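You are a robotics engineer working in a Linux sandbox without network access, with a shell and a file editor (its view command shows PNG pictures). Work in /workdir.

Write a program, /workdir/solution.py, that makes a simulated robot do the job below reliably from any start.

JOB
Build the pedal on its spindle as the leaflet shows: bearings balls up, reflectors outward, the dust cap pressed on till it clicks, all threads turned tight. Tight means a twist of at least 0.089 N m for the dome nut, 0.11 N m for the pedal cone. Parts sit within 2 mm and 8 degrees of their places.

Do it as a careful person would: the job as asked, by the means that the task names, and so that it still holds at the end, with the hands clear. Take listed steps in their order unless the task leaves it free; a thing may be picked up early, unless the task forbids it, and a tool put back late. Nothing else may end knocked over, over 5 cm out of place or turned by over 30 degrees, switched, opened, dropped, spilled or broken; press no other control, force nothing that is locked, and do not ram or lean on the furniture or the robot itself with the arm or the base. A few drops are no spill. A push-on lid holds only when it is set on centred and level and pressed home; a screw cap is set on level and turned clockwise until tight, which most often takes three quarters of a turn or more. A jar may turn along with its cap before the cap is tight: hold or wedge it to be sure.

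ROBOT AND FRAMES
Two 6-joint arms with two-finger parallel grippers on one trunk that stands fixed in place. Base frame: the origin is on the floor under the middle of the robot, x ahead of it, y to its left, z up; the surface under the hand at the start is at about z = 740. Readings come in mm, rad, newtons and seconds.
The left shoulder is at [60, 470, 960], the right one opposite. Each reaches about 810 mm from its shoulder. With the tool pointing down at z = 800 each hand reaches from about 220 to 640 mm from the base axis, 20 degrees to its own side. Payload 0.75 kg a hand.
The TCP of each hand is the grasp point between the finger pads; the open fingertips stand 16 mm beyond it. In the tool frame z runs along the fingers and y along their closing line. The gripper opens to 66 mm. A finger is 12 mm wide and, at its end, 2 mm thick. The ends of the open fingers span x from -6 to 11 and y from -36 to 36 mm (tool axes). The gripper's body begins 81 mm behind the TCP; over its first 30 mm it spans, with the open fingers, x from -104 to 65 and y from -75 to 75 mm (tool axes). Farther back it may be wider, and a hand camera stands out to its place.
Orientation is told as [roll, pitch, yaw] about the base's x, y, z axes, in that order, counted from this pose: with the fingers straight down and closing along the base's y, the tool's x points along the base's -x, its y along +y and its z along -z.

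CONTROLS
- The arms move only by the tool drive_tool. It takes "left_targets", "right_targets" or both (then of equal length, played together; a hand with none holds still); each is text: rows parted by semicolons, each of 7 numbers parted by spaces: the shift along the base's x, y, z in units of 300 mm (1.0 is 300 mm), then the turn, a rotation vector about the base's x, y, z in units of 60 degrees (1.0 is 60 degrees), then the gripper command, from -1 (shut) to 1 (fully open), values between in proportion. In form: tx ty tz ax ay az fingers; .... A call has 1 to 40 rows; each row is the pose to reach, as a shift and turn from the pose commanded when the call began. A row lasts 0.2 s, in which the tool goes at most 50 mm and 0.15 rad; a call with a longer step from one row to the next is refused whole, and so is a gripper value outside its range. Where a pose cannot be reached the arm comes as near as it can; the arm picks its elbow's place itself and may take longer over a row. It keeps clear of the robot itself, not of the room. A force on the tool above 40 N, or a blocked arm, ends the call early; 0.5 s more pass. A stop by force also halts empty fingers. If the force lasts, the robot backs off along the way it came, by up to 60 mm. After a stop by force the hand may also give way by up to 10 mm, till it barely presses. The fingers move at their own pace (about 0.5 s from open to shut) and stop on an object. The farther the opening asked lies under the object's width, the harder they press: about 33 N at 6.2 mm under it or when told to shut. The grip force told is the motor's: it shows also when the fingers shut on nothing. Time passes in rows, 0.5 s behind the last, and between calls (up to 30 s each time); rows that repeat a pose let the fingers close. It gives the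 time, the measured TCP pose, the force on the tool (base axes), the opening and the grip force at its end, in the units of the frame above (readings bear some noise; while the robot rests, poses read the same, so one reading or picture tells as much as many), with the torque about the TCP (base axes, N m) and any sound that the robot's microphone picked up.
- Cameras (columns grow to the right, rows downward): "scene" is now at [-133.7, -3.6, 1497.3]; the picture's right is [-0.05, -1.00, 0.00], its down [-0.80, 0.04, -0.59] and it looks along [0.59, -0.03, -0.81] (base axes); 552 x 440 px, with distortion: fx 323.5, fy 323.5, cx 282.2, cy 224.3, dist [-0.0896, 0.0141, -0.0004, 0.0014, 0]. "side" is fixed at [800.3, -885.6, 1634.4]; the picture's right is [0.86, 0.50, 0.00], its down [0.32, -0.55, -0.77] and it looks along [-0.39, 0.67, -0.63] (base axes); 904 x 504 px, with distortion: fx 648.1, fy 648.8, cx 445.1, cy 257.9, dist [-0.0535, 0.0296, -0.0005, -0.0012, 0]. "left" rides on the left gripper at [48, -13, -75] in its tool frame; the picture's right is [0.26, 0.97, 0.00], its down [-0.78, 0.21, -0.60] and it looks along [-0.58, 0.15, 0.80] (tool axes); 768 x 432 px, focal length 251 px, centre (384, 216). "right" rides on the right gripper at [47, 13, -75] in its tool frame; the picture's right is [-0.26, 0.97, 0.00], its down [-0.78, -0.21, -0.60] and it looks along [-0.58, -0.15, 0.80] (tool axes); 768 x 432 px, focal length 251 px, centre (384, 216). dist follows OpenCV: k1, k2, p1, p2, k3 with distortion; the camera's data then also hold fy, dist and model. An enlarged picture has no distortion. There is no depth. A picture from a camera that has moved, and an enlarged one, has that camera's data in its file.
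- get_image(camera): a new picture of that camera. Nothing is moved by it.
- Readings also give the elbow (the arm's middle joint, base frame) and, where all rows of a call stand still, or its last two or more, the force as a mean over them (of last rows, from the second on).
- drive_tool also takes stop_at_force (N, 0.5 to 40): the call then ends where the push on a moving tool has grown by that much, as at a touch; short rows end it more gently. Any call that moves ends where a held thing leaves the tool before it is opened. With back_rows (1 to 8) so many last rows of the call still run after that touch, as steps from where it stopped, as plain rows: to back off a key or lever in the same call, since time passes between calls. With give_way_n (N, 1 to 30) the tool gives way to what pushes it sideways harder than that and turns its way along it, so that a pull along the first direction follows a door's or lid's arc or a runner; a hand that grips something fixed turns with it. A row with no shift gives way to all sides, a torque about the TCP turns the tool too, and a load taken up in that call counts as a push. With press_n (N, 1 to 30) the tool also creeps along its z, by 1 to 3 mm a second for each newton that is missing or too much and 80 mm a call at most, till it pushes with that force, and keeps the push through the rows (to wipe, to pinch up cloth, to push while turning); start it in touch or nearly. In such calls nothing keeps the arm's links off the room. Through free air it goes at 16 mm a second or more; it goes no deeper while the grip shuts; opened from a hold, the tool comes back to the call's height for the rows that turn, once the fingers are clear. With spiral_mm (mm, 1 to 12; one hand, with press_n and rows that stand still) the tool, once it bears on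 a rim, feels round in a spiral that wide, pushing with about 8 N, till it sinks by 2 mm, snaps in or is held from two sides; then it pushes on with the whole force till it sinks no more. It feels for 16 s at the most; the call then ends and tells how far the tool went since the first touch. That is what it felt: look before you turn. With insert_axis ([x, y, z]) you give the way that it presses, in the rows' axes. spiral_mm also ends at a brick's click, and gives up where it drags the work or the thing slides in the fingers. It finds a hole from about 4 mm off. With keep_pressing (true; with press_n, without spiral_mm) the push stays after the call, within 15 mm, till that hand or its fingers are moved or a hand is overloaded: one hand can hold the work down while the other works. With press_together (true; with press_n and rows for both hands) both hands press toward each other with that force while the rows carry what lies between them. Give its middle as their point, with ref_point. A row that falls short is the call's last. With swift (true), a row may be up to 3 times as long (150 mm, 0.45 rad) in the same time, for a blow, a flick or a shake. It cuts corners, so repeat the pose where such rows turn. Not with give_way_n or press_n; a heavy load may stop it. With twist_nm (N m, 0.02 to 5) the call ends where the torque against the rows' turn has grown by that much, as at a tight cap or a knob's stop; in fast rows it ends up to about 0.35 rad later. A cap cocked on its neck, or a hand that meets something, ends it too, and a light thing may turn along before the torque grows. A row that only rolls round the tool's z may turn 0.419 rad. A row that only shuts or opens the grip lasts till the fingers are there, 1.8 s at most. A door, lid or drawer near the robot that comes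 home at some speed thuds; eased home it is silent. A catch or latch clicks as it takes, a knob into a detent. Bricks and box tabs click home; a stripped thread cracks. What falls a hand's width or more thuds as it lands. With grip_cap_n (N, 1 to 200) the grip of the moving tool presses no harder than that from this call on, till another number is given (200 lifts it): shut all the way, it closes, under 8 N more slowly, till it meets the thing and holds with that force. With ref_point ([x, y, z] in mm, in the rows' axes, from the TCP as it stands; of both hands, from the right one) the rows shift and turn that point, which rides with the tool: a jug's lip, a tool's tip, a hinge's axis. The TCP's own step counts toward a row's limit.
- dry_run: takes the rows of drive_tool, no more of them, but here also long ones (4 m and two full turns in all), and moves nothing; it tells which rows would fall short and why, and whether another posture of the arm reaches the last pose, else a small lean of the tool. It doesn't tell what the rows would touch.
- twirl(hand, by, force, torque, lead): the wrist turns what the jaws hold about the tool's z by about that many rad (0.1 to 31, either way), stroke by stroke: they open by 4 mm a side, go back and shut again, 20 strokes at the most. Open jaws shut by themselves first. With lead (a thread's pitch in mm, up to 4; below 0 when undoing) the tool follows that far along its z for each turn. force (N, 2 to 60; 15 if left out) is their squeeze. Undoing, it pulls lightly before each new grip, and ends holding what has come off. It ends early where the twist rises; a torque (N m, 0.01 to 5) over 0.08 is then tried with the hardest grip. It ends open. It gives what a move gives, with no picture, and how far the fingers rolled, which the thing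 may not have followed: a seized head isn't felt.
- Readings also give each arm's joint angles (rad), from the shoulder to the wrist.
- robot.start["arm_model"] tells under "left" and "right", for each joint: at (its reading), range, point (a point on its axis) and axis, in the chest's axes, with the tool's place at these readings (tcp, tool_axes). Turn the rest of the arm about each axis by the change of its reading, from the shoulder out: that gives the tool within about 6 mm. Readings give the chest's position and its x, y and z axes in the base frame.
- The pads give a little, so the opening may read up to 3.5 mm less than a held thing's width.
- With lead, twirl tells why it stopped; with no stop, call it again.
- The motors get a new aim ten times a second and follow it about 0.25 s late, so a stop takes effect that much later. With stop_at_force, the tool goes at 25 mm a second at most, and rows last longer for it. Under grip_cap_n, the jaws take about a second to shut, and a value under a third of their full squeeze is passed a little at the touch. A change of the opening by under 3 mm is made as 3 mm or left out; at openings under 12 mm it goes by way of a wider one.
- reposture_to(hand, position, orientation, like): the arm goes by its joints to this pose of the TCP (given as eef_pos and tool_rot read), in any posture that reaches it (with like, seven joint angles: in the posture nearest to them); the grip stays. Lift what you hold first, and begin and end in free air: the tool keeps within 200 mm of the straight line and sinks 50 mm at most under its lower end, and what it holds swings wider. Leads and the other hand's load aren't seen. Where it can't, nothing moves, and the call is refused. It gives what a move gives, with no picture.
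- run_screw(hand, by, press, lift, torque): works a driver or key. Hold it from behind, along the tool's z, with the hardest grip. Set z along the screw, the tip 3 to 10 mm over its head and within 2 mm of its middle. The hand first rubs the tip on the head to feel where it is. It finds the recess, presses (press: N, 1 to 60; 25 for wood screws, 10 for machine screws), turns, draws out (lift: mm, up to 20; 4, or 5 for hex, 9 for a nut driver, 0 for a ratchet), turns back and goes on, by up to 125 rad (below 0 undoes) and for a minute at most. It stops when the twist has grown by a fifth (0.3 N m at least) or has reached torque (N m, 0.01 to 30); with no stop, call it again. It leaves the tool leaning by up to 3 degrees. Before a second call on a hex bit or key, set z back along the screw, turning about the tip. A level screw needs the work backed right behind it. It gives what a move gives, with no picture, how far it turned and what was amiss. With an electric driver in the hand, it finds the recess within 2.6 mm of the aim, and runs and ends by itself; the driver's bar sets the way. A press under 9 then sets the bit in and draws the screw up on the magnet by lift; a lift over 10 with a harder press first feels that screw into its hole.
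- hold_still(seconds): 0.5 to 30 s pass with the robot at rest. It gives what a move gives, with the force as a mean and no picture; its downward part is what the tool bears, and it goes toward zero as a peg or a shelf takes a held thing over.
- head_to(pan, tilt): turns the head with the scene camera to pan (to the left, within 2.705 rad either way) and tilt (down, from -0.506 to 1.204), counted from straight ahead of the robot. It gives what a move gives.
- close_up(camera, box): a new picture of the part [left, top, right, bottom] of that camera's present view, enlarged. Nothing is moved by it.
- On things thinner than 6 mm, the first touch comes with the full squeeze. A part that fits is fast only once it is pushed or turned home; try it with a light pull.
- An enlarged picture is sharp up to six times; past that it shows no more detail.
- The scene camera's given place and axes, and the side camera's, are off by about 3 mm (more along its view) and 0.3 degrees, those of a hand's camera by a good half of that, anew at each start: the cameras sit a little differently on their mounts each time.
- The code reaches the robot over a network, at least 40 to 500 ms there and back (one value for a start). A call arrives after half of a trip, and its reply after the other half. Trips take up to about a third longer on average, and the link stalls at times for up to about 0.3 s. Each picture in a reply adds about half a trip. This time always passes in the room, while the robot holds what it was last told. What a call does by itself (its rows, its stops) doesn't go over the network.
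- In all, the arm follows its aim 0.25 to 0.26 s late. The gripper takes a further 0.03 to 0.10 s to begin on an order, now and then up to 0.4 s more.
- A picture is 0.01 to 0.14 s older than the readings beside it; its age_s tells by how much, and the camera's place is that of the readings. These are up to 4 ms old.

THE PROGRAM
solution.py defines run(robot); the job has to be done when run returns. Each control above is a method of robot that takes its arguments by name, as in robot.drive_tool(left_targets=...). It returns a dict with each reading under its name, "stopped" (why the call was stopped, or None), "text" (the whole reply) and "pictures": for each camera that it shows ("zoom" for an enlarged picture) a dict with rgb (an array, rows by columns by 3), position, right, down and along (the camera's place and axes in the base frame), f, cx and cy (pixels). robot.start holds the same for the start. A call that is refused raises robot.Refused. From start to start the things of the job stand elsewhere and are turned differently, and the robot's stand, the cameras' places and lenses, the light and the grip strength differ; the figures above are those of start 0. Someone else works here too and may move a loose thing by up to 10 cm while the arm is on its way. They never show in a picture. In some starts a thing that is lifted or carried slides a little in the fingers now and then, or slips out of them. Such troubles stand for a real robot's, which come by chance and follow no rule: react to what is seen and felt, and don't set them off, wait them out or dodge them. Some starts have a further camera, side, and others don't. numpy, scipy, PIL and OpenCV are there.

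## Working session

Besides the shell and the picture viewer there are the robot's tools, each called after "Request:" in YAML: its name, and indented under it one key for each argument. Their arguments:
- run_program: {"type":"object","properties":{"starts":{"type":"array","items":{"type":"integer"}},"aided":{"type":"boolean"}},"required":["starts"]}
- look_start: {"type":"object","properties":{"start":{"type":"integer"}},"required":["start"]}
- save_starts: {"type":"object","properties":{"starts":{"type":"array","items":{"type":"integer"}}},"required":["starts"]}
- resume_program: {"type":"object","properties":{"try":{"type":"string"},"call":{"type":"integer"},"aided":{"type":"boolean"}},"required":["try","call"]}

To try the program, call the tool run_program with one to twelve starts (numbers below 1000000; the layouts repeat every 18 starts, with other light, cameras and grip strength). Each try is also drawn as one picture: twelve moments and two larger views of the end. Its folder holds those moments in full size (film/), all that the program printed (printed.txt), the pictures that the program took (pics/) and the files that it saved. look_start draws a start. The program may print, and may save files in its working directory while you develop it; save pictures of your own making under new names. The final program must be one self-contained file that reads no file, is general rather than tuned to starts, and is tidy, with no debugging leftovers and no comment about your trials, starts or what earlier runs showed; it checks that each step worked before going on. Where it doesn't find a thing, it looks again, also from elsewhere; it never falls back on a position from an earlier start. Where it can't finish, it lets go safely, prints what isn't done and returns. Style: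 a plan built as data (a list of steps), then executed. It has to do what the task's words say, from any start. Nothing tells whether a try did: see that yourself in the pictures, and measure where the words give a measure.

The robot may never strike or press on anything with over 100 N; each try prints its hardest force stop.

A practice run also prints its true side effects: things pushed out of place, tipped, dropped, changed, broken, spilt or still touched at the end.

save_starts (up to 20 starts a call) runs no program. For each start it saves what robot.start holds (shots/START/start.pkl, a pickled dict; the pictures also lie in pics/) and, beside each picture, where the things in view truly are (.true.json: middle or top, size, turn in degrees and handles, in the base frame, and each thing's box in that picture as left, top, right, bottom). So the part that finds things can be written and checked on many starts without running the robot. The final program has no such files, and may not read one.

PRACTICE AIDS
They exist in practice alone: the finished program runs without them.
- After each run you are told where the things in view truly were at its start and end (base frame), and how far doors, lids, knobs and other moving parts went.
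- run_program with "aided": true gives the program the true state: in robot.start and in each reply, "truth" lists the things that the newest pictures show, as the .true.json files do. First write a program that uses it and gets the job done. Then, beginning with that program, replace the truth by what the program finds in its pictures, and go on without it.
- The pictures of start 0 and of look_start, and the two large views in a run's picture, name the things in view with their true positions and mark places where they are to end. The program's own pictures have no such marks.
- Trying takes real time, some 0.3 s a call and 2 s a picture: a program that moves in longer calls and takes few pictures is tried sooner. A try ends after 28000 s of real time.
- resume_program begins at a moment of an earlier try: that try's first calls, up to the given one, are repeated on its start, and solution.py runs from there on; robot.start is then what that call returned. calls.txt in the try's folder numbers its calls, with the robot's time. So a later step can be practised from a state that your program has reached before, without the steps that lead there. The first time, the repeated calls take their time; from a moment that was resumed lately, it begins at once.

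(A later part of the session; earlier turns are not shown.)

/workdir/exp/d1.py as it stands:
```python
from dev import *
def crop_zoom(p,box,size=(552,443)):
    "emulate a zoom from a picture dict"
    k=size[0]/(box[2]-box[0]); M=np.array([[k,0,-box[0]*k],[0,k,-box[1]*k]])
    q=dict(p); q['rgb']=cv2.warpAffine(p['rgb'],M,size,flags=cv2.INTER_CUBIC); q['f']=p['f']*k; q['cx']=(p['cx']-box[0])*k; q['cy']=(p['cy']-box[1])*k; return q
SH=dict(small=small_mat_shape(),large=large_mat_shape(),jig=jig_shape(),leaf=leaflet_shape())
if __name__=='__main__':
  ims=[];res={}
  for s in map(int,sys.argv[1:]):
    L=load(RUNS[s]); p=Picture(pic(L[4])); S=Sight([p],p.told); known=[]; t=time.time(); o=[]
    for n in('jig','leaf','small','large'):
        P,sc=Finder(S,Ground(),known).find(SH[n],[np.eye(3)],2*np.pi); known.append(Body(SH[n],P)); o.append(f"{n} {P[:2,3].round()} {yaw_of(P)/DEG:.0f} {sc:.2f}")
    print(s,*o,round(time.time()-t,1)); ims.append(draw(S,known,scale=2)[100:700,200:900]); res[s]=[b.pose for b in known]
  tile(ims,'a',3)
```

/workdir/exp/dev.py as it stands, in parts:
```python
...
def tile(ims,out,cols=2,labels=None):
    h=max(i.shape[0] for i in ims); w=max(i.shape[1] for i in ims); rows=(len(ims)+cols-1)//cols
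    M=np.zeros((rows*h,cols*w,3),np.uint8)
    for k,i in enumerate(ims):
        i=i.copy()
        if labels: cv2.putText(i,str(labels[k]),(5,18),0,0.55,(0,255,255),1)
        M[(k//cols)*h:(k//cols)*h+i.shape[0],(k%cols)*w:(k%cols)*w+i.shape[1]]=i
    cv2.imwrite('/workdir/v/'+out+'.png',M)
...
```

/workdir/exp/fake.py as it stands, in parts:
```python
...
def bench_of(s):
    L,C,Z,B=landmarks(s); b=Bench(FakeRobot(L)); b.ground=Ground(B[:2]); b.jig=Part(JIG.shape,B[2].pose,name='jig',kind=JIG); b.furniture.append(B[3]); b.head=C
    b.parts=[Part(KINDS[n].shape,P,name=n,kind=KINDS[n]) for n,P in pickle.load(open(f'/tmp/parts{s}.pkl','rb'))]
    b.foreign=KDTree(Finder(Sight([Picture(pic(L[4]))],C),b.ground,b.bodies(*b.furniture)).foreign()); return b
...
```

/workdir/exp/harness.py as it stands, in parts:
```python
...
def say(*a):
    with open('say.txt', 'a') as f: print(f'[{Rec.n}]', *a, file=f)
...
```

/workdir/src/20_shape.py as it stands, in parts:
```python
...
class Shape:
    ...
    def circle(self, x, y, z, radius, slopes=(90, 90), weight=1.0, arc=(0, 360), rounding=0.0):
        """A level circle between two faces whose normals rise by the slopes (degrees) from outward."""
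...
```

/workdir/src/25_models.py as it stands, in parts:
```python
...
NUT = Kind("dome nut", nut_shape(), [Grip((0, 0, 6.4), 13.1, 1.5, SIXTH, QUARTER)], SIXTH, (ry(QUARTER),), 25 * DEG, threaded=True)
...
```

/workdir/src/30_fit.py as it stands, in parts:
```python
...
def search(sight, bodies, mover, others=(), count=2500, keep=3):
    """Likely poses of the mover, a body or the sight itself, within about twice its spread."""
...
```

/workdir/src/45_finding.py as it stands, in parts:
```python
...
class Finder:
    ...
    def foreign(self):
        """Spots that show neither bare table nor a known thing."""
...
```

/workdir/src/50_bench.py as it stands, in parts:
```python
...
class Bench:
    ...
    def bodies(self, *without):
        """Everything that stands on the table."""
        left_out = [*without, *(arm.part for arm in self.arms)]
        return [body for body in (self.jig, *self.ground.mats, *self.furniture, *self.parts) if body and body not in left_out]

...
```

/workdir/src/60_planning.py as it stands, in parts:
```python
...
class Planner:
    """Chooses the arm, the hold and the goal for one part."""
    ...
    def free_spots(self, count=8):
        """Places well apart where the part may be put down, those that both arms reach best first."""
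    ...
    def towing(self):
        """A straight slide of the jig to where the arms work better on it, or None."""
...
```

```bash
cd /workdir; cat exp/p2.py exp/p1.py exp/fake.py exp/d3.py exp/dev.py | cut -c1-220; ls /tmp/*.pkl 2>/dev/null | head -30; cat src/10_geometry.py | grep -E "^def |^[A-Z]"; grep -nE "^def |^class |    def " src/30_fit.py
```

```text
from fake import *
for s in map(int,sys.argv[1:]):
    b=bench_of(s); t=time.time(); o=[]
    for k in range(3):
        m=Planner(b,b.jig).towing()
        if not m: break
        b.jig.pose=m.goal
    for step in PLAN:
        part=next(p for p in b.parts if p.kind is step.kind and p.seat is None); o.append('|'+part.name[:4])
        for k in range(3):
            try: m=Planner(b,part).next_move(b.jig.pose@step.seat,step.depth)
            except Trouble: o.append('NONE'); break
            o.append(f"{m.arm.name[0]}{hs(part.pose@m.hold)}>{hs(m.goal@m.hold)}({m.cost:.0f})")
            if m.final: break
            part.pose=b.ground.rested(part.shape,swung(m.goal,2,UP)[:3,:3],m.goal[None,:3,3])[0]
        part.seat=step.seat; part.pose=b.jig.pose@step.seat
    print(s,*o,round(time.time()-t,1))
from fake import *
for s in range(18):
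    b=bench_of(s); t=time.time(); o=[b.jig.place[:2].round()]
    for k in range(3):
        m=Planner(b,b.jig).towing()
        if not m: break
        h=b.jig.pose@m.hold; o+=[m.arm.name,hs(h),round(abs(h[:3,1]@unit(m.goal[:3,3]-b.jig.place)),2),round(m.cost,1),m.goal[:2,3].round()]; b.jig.pose=m.goal
    print(s,*o,[round(norm((b.jig.place-a.linkage.shoulder)[:2])) for a in b.arms],round(time.time()-t,1))
"offline bench from the survey logs"
from d3 import *
class FakeRobot:
    def __init__(s,L): s.start={**L[0],'pictures':{k:pic(L[0],k) for k in L[0]['pics']}}
KINDS={k.name:k for k in (SEAL,BEARING,STUDDED_PLATE,BARREL,BLOCK,REFLECTOR,OUTER_PLATE,WASHER,NUT,CONE,CAP)}
def bench_of(s):
    L,C,Z,B=landmarks(s); b=Bench(FakeRobot(L)); b.ground=Ground(B[:2]); b.jig=Part(JIG.shape,B[2].pose,name='jig',kind=JIG); b.furniture.append(B[3]); b.head=C
    b.parts=[Part(KINDS[n].shape,P,name=n,kind=KINDS[n]) for n,P in pickle.load(open(f'/tmp/parts{s}.pkl','rb'))]
    b.foreign=KDTree(Finder(Sight([Picture(pic(L[4]))],C),b.ground,b.bodies(*b.furniture)).foreign()); return b
def hs(h): return f"{np.degrees(np.arccos(min(1,-h[2,2])))*(1 if h[2,0]<=0 else -1):.0f}"
from d1 import *
I=np.eye(3)
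plain=mat_shape([],[])
def landmarks(s):
    f=f'/tmp/lm{s}.pkl'; L=load(RUNS[s]); p=Picture(pic(L[4])); Z=[Picture(pic(L[k])) for k in(5,6,7)]
    if not os.path.exists(f):
        S=Sight([p],p.told); known=[]
        for sh,per in((SH['jig'],HALF),(SH['leaf'],2*np.pi),(plain,HALF),(plain,HALF)):
            known.append(Finder(S,Ground(),known).find(sh,[I],per))
        jig,leaf,*mats=known; mats.sort(key=lambda m:-m.place[1]); out=[]
        for b,z,shapes in((mats[0],Z[0],('large','small')),(mats[1],Z[1],('large','small')),(jig,Z[2],('jig',))):
            F=Finder(Sight([z],p.told),Ground(),[]); r=[(F.refine(SH[n],b.pose@upright(0,0,0,a),3),n) for n in shapes for a in(0,HALF)]
            r.sort(key=lambda x:-x[0].support); print(r[0][1],[round(float(x[0].support),2) for x in r[:2]],end=' '); out.append(Body(SH[r[0][1]],r[0][0].pose,doubt(5,0,0,2)))
        leaf.spread=doubt(5,0,0,2); S=Sight(Z+[p],p.told,doubt(3,4,.3,.3)); fit([S],out+[leaf],(),(6,4,3,3))
        pickle.dump([S.pose]+[b.pose for b in out+[leaf]],open(f,'wb'))
    C,*P=pickle.load(open(f,'rb'))
    return L,C,Z,[Body(SH[n],q) for n,q in zip(('large','small','jig','leaf'),P)]+[Body(platform_shape(),pose())]
SIDE=[rx(QUARTER)]
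KIT=[(1,REFLECTOR,(45,55,0),[ry(QUARTER)]),(1,REFLECTOR,(93,55,0),[ry(QUARTER)]),(1,SEAL,(-92,-62,8.3),[]),(0,BLOCK,None,[]),(0,BLOCK,None,[]),(1,CAP,None,[]),(0,OUTER_PLATE,(-66,-45,10),[]),
(1,BEARING,(-35,-62,8.3),[]),(1,BEARING,(20,-3,8.3),[]),(1,NUT,None,[]),(1,NUT,None,[]),(1,WASHER,(25,-62,8.8),[]),(1,WASHER,(80,-62,8.8),[]),(0,STUDDED_PLATE,None,[rx(99*DEG)]),(0,BARREL,None,SIDE),(1,CONE,None,SIDE)]
if __name__=='__main__':
  ims=[]
  for s in map(int,sys.argv[2:]):
    L,C,Z,B=landmarks(s); G=Ground(B[:2]); t=time.time(); o=[]; parts=[]
    for m,kind,perch,rests in KIT:
        F=Finder(Sight([Z[m]],C),G,B+parts)
        b=F.find(kind.shape,[I]+rests,kind.period,[B[m].pose@pose(perch)] if perch else []); P,sc=b.pose,b.support
        parts.append(Body(kind.shape,P,name=kind.name)); o.append(f"{kind.name[:2]}{100*sc:.0f}"+('LOW' if perch and norm(P[:3,3]-carry(B[m].pose,perch))>3 else '')+(f"/{tilt_of(P)/DEG:.0f}" if tilt_of(P)>.03 else ''))
        c=carry(P,(0,0,kind.height/2)); T=min([t for t in shot_truth(s) if kind.name.split()[-1] in t['name'] and kind.name[:4] in t['name']],key=lambda t:norm(c-t['centre']),default=None)
        if T and not perch and (norm(c-T['centre'])>14 or abs(tilt_of(P)/DEG-T.get('tilt',0))>8): o[-1]+=f"(BAD {norm(c-T['centre']):.0f} t{T.get('tilt')})" 
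    neg=[f"{kind.name[:4]} {Finder(Sight([Z[m]],C),G,B+parts).find(kind.shape,[I]+rests,kind.period).support:.2f}" for m,kind,_,rests in {k[1].name:k for k in KIT}.values()] if os.environ.get('NEG') else []
    print(s,B[2].place[:2]-[t for t in shot_truth(s) if 'spindle' in t['name']][0]['centre'][:2],*o,round(time.time()-t,1),*(['\n  neg']+neg if neg else [])); ims+=[draw(Sight(Z,C),parts,k,B) for k in(0,1)]
    pickle.dump([(p.name,p.pose) for p in parts],open(f'/tmp/parts{s}.pkl','wb'))
  tile(ims,sys.argv[1],4)
import sys,glob,os,pickle,json,time
sys.path.insert(0,'/workdir/exp')
from ld import *
for _f in sorted(glob.glob('/workdir/src/[0-9]*.py')): exec(compile(open(_f).read(),_f,'exec'))
np.set_printoptions(suppress=True,linewidth=170,precision=2)
def draw(sight,bodies,k=0,others=(),scale=1,gamma=1.0):
    p=sight.pictures[k]; im=cv2.cvtColor(p.rgb,cv2.COLOR_RGB2BGR)
    if gamma!=1: im=(255*(im/255.)**gamma).astype(np.uint8)
    im=cv2.resize(im,None,fx=scale,fy=scale,interpolation=cv2.INTER_CUBIC)
    for b in bodies:
        P,px,n,w,_=sight.samples(b,p,[*bodies,*others])
        for u in px: cv2.circle(im,tuple(int(v) for v in np.round(((u+.5)*scale-.5)*16)),16,(0,255,0),-1,cv2.LINE_AA,4)
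    return im
def tile(ims,out,cols=2,labels=None):
    h=max(i.shape[0] for i in ims); w=max(i.shape[1] for i in ims); rows=(len(ims)+cols-1)//cols
    M=np.zeros((rows*h,cols*w,3),np.uint8)
    for k,i in enumerate(ims):
        i=i.copy()
        if labels: cv2.putText(i,str(labels[k]),(5,18),0,0.55,(0,255,255),1)
        M[(k//cols)*h:(k//cols)*h+i.shape[0],(k%cols)*w:(k%cols)*w+i.shape[1]]=i
    cv2.imwrite('/workdir/v/'+out+'.png',M)
def lookat(p,pose_,centre,yaw,size,res=4):
    "orthophoto of the level z=centre[2]"
    g=np.mgrid[-size[1]/2:size[1]/2:1/res,-size[0]/2:size[0]/2:1/res]
    P=carry(upright(*centre,yaw),np.dstack([g[1],-g[0],0*g[0]]))
    return cv2.cvtColor(cv2.remap(p.rgb,p.project(carry(inverse(pose_),P)).astype(np.float32),None,cv2.INTER_CUBIC),cv2.COLOR_RGB2BGR)
MOUNT={'left':np.array([[0.2559, -0.7759, -0.5766, 46.821], [0.9667, 0.2053, 0.1527, -12.9257], [-0.0001, -0.5965, 0.8026, -75.7129], [0.0, 0.0, 0.0, 1.0]]),
'right':np.array([[-0.2559, -0.7759, -0.5766, 47.4625], [0.9667, -0.2053, -0.1527, 12.1135], [0.0001, -0.5965, 0.8026, -74.6591], [0.0, 0.0, 0.0, 1.0]])}
def toolpose(st,h): return pose(st[h+'_eef_pos'],Rotation.from_euler('xyz',st[h+'_tool_rot']).as_matrix()@TOOL_DOWN)
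_FS={s:finger_shape(s) for s in(1,-1)}
def riders(h,gap,M=None): return [Body(_FS[s],inverse(MOUNT[h] if M is None else M)@pose((0,s*gap/2,0))) for s in(1,-1)]

FSH={'pedal spindle':jig_shape,'blue seal':seal_shape,'pedal bearing':bearing_shape,'studded end plate':studded_plate_shape,'pedal barrel':barrel_shape,'rubber tread block':block_shape,'amber reflector':reflector_shape,'
def shot_truth(s):
    out={}
    for f in glob.glob(f'/workdir/shots/{s}/pics/*.true.json'):
        for t in json.load(open(f))['things']: out[(t['name'],tuple(t['centre']))]=t
    return list(out.values())
RUNS={int(os.path.basename(d).split('start')[1])%18:os.path.basename(d) for d in glob.glob('/workdir/runs/01[012]_start*')}
def hand_views(L):
    "(hand, state entry, [picture dicts]) for each arm stand"
    out=[];st=L[0]
    for e in L[1:]:
        if 'left_eef_pos' in e: st=e
        if e['pics'] and e['kw'].get('camera') in('left','right'):
            if out and out[-1][1] is st and out[-1][0]==e['kw']['camera']: out[-1][2].append(e)
            else: out.append((e['kw']['camera'],st,[e]))
    return out
/tmp/lm0.pkl
/tmp/lm1.pkl
/tmp/lm10.pkl
/tmp/lm11.pkl
/tmp/lm12.pkl
/tmp/lm13.pkl
/tmp/lm14.pkl
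/tmp/lm15.pkl
/tmp/lm16.pkl
/tmp/lm17.pkl
/tmp/lm2.pkl
/tmp/lm3.pkl
/tmp/lm4.pkl
/tmp/lm5.pkl
/tmp/lm6.pkl
/tmp/lm7.pkl
/tmp/lm8.pkl
/tmp/lm9.pkl
/tmp/parts0.pkl
/tmp/parts1.pkl
/tmp/parts10.pkl
/tmp/parts11.pkl
/tmp/parts12.pkl
/tmp/parts13.pkl
/tmp/parts14.pkl
/tmp/parts15.pkl
/tmp/parts16.pkl
/tmp/parts17.pkl
/tmp/parts2.pkl
/tmp/parts3.pkl
Things are found by fitting models of their edges to the pictures. The two mats and the jig
UP = np.array([0.0, 0.0, 1.0])
TOOL_DOWN = np.diag([-1.0, 1.0, -1.0])
DEG = np.pi / 180
def unit(v):
def turn(vector):
def turn_vector(matrix):
def rx(a):
def ry(a):
def rz(a):
def pose(place=(0, 0, 0), axes=None):
def upright(x, y, z, yaw=0.0):
def inverse(frame):
def carry(frame, points):
def nudged(frame, twist):
def shifted(frame, shift):
def raised(frame, height):
def difference(frame, origin):
def yaw_of(frame):
def tilt_of(frame):
def wrap(angle, period=2 * np.pi):
def heading(angle):
def tool_axes(azimuth, lean=0.0):
def around(point, radius):
def box(length, width, height):
def swung(frame, axis, direction):
3:class Picture:
6:    def __init__(self, data):
16:    def _tensor(light, blur):
22:    def _strength(tensor, nx, ny):
29:    def colours(self):
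38:    def lookup(self, maps, layers, pixels, shrink=1):
43:    def project(self, points):
47:    def ray(self, pixels):
51:    def shows(self, pixels, margin=3):
54:    def crossings(self, pixels, normals, reach, keep=5):
69:    def response(self, shrink):
81:    def edginess(self, pixels, normals, shrink):
87:class Sight:
94:    def samples(self, body, picture, others=()):
108:    def faces(self, body, others=()):
118:    def pixels(self, picture, points):
121:    def likeness(self, body, others=(), weights=None):
129:    def hidden(self, points, bodies):
138:    def pixel_rates(self, picture, points):
144:    def on_level(self, picture, pixels, z):
150:def doubt(across, up, tilt, yaw):
155:def doubt_at(covariance, lever):
162:def twist_rates(rates, points, origin):
168:def fit(sights, bodies, others=(), reaches=(12, 6, 3), priors=None, free=None):
214:def search(sight, bodies, mover, others=(), count=2500, keep=3):
231:    def rate(twists, shrink):
238:    def distinct(twists, scores, number, apart):
257:def settle_on(sight, bodies, mover, others=(), keep=3):
```

```bash
cd /workdir && mkdir -p cache && cp /tmp/lm*.pkl /tmp/parts*.pkl cache/ && sed -i "s#/tmp/#/workdir/cache/#g" exp/fake.py exp/d3.py && cd exp && cat > top.py <<'E'
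from fake import *
def top(b,extra=(),spots=(),label=''):
    im=np.full((480,900,3),235,np.uint8); px=lambda p:np.int32(np.c_[450-np.atleast_2d(p)[:,1],660-np.atleast_2d(p)[:,0]])
    for u in px(b.foreign.data): cv2.circle(im,tuple(map(int,u)),2,(150,150,150),-1)
    for m in b.ground.mats: cv2.fillConvexPoly(im,cv2.convexHull(px(m.corners)),(190,190,255))
    for body in b.bodies():
        for u in px(body.cloud): cv2.circle(im,tuple(map(int,u)),0,(0,0,0) if body is not b.jig else (0,130,0),-1)
    for e in extra: cv2.polylines(im,[cv2.convexHull(px(e))],True,(255,0,0),1)
    for u in px(np.array(spots).reshape(-1,3)): cv2.circle(im,tuple(map(int,u)),4,(0,140,255),-1)
    for a in b.arms:
        for r in(575,): cv2.circle(im,tuple(map(int,px(a.linkage.shoulder)[0])),r,(200,0,200),1)
    cv2.putText(im,label,(5,25),0,0.9,(0,0,0),2); return im
if __name__=='__main__':
  ims=[]
  for s in map(int,sys.argv[1:]):
    b=bench_of(s); ex=[b.jig.corners]
    for k in range(3):
        m=Planner(b,b.jig).towing()
        if not m: break
        b.jig.pose=m.goal
    nut=next(p for p in b.parts if p.kind is NUT)
    ims.append(cv2.resize(top(b,ex,Planner(b,nut).free_spots(),str(s)),None,fx=.8,fy=.8,interpolation=cv2.INTER_AREA))
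  tile(ims,'top',2)
E
python3 top.py 5 14 16 17 11 15 1 2
```

```text
(no output)
```

View /workdir/v/top.png

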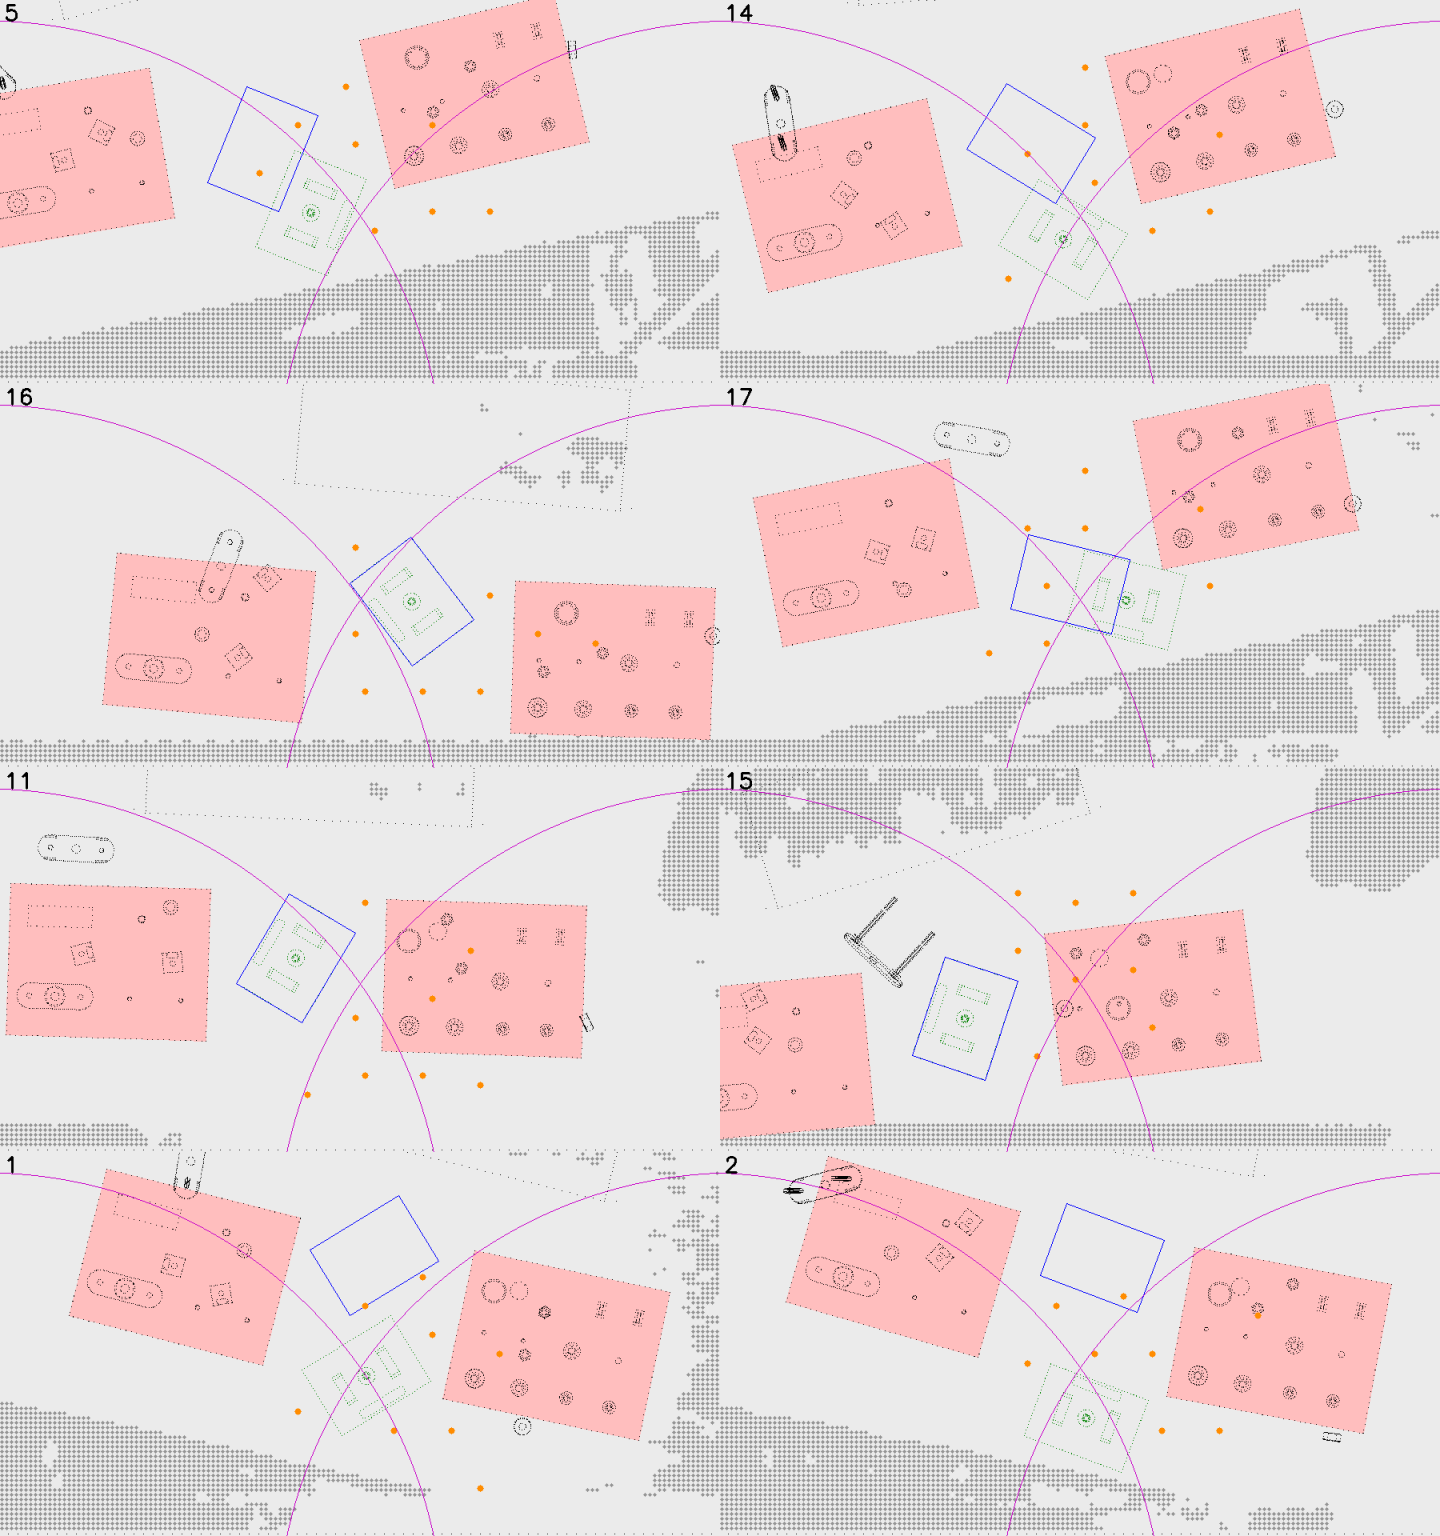

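```bash
cd /workdir && python3 - <<'E'
import re,glob,numpy as np,collections
D=collections.defaultdict(list)
for f in glob.glob('runs/029*/say.txt')+glob.glob('runs/03[358]*/say.txt'):
    for l in open(f):
        m=re.search(r'(look|refit|inhand|match) ([a-z ]+) (\d\.\d\d)',l)
        if m: D[m[1]+' '+m[2]].append(float(m[3]))
for k in sorted(D): print(k,len(D[k]),np.percentile(D[k],[0,5,50]).round(2))
E
grep -h "=====" runs/029_start8/say.txt runs/033_start8/say.txt runs/035_start8/say.txt| tr '\n' ' '; sed -n '/^def tool_axes/,/^def around/p;/^def swung/,$p;/^def nudged/,/^def yaw_of/p' src/10_geometry.py; sed -n 1,25p src/10_geometry.py; sed -n '/^def doubt(/,/^def twist_rates/p;/^def settle_on/,$p' src/30_fit.py
```

```text
inhand barrel 25 [0.71 0.72 0.77]
inhand bearing 60 [0.54 0.56 0.7 ]
inhand cone 4 [0.64 0.64 0.66]
inhand dome nut 21 [0.69 0.71 0.76]
inhand dust cap 4 [0.72 0.72 0.73]
inhand mount 6 [0.93 0.93 0.94]
inhand outer plate 7 [0.79 0.81 0.88]
inhand reflector 45 [0.7  0.71 0.8 ]
inhand seal 23 [0.61 0.62 0.68]
inhand studded plate 30 [0.62 0.65 0.75]
inhand tread block 35 [0.64 0.67 0.79]
inhand washer 8 [0.62 0.65 0.74]
look jig 324 [0.61 0.72 0.8 ]
look mat 99 [0.6  0.65 0.78]
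match barrel 3 [0.57 0.59 0.73]
match bearing 11 [0.39 0.4  0.54]
match cone 3 [0.73 0.74 0.79]
match dome nut 10 [0.52 0.52 0.6 ]
match dust cap 3 [0.65 0.65 0.66]
match outer plate 3 [0.81 0.81 0.81]
match reflector 7 [0.54 0.54 0.6 ]
match seal 3 [0.85 0.85 0.86]
match studded plate 3 [0.62 0.62 0.65]
match tread block 6 [0.6  0.61 0.7 ]
match washer 6 [0.79 0.8  0.81]
refit barrel 14 [0.71 0.74 0.86]
refit bearing 18 [0.75 0.76 0.8 ]
refit cone 8 [0.66 0.66 0.68]
refit dome nut 37 [0.17 0.76 0.8 ]
refit dust cap 5 [0.84 0.84 0.85]
refit outer plate 28 [0.62 0.64 0.76]
refit reflector 54 [0.   0.25 0.8 ]
refit seal 18 [0.38 0.4  0.75]
refit studded plate 47 [0.26 0.46 0.72]
refit tread block 64 [0.46 0.59 0.8 ]
refit washer 10 [0.67 0.67 0.82]
[15] ===== survey  real 45 cpu 22 [33] ===== 0  real 69 cpu 24 [110] ===== 1  real 184 cpu 29 [178] ===== 2  real 276 cpu 34 [244] ===== 3  real 351 cpu 39 [310] ===== 4  real 420 cpu 44 [352] ===== 5  real 481 cpu 47 [402] ===== 6  real 541 cpu 51 [482] ===== 7  real 636 cpu 56 [567] ===== 8  real 771 cpu 63 [605] ===== 9  real 830 cpu 67 [637] ===== 10  real 887 cpu 71 [672] ===== 11  real 959 cpu 74 [713] ===== 12  real 1048 cpu 78 [672] ===== 11  real 685 cpu 1 [779] ===== 12  real 1137 cpu 9 [779] ===== 12  real 0 cpu 1 [932] ===== 13  real 845 cpu 10 def nudged(frame, twist):
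    """The frame shifted by twist[:3] and turned about its own origin by twist[3:]."""
    return pose(frame[:3, 3] + twist[:3], turn(twist[3:]) @ frame[:3, :3])


def shifted(frame, shift):
    return pose(frame[:3, 3] + shift, frame[:3, :3])


def raised(frame, height):
    return shifted(frame, height * UP)


def difference(frame, origin):
    """The twist that nudges origin into frame."""
    return np.r_[frame[:3, 3] - origin[:3, 3], turn_vector(frame[:3, :3] @ origin[:3, :3].T)]


def yaw_of(frame):
def tool_axes(azimuth, lean=0.0):
    """Fingers down and closing level; they lean toward the azimuth, away from the camera."""
    return rz(azimuth) @ ry(-lean) @ TOOL_DOWN


def around(point, radius):
def swung(frame, axis, direction):
    """The frame turned the shortest way that brings one of its axes to the direction."""
    across = np.cross(frame[:3, axis], direction)
    return nudged(frame, np.r_[0, 0, 0, unit(across) * np.arctan2(norm(across), frame[:3, axis] @ direction)])


"""Builds the bicycle pedal on its spindle.

Things are found by fitting models of their edges to the pictures. The two mats and the jig
serve as landmarks that tell where a hand really is, and each part is steered onto its place by
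eye. Lengths are in mm and angles in rad; a pose is a 4 x 4 matrix.
"""
import itertools
from dataclasses import dataclass, field, replace
from functools import cache, cached_property

import cv2
import numpy as np
from scipy.linalg import block_diag
from scipy.spatial import ConvexHull, KDTree
from scipy.spatial.transform import Rotation

# ---------------------------------------------------------------- geometry

UP = np.array([0.0, 0.0, 1.0])
TOOL_DOWN = np.diag([-1.0, 1.0, -1.0])
DEG = np.pi / 180
norm = np.linalg.norm


def unit(v):
def doubt(across, up, tilt, yaw):
    """The covariance of a pose that may be off by so many mm and degrees."""
    return np.diag(np.maximum([across, across, up, tilt * DEG, tilt * DEG, yaw * DEG], 1e-4) ** 2)


def doubt_at(covariance, lever):
    """A pose's covariance, told for an origin that lies farther on by the lever."""
    shift = np.eye(6)
    shift[:3, 3:] = np.cross(lever, np.eye(3))
    return shift @ covariance @ shift.T


def twist_rates(rates, points, origin):
def settle_on(sight, bodies, mover, others=(), keep=3):
    """Puts the mover at the best of its likely poses, and tells the bodies' support there."""
    start, tried = mover.pose, []
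    for candidate in search(sight, bodies, mover, others, keep=keep):
        mover.pose = candidate
        fit([sight], bodies, others, (8, 4, 3), {mover: start}, [mover])
        drift = difference(mover.pose, start)
        supports = [body.support for body in bodies]
        tried.append((np.mean(supports) - 0.003 * drift @ np.linalg.solve(mover.spread, drift), mover.pose, supports))
    _, mover.pose, supports = max(tried, key=lambda outcome: outcome[0])
    for body, support in zip(bodies, supports):
        body.support = support
    return np.mean(supports)
```

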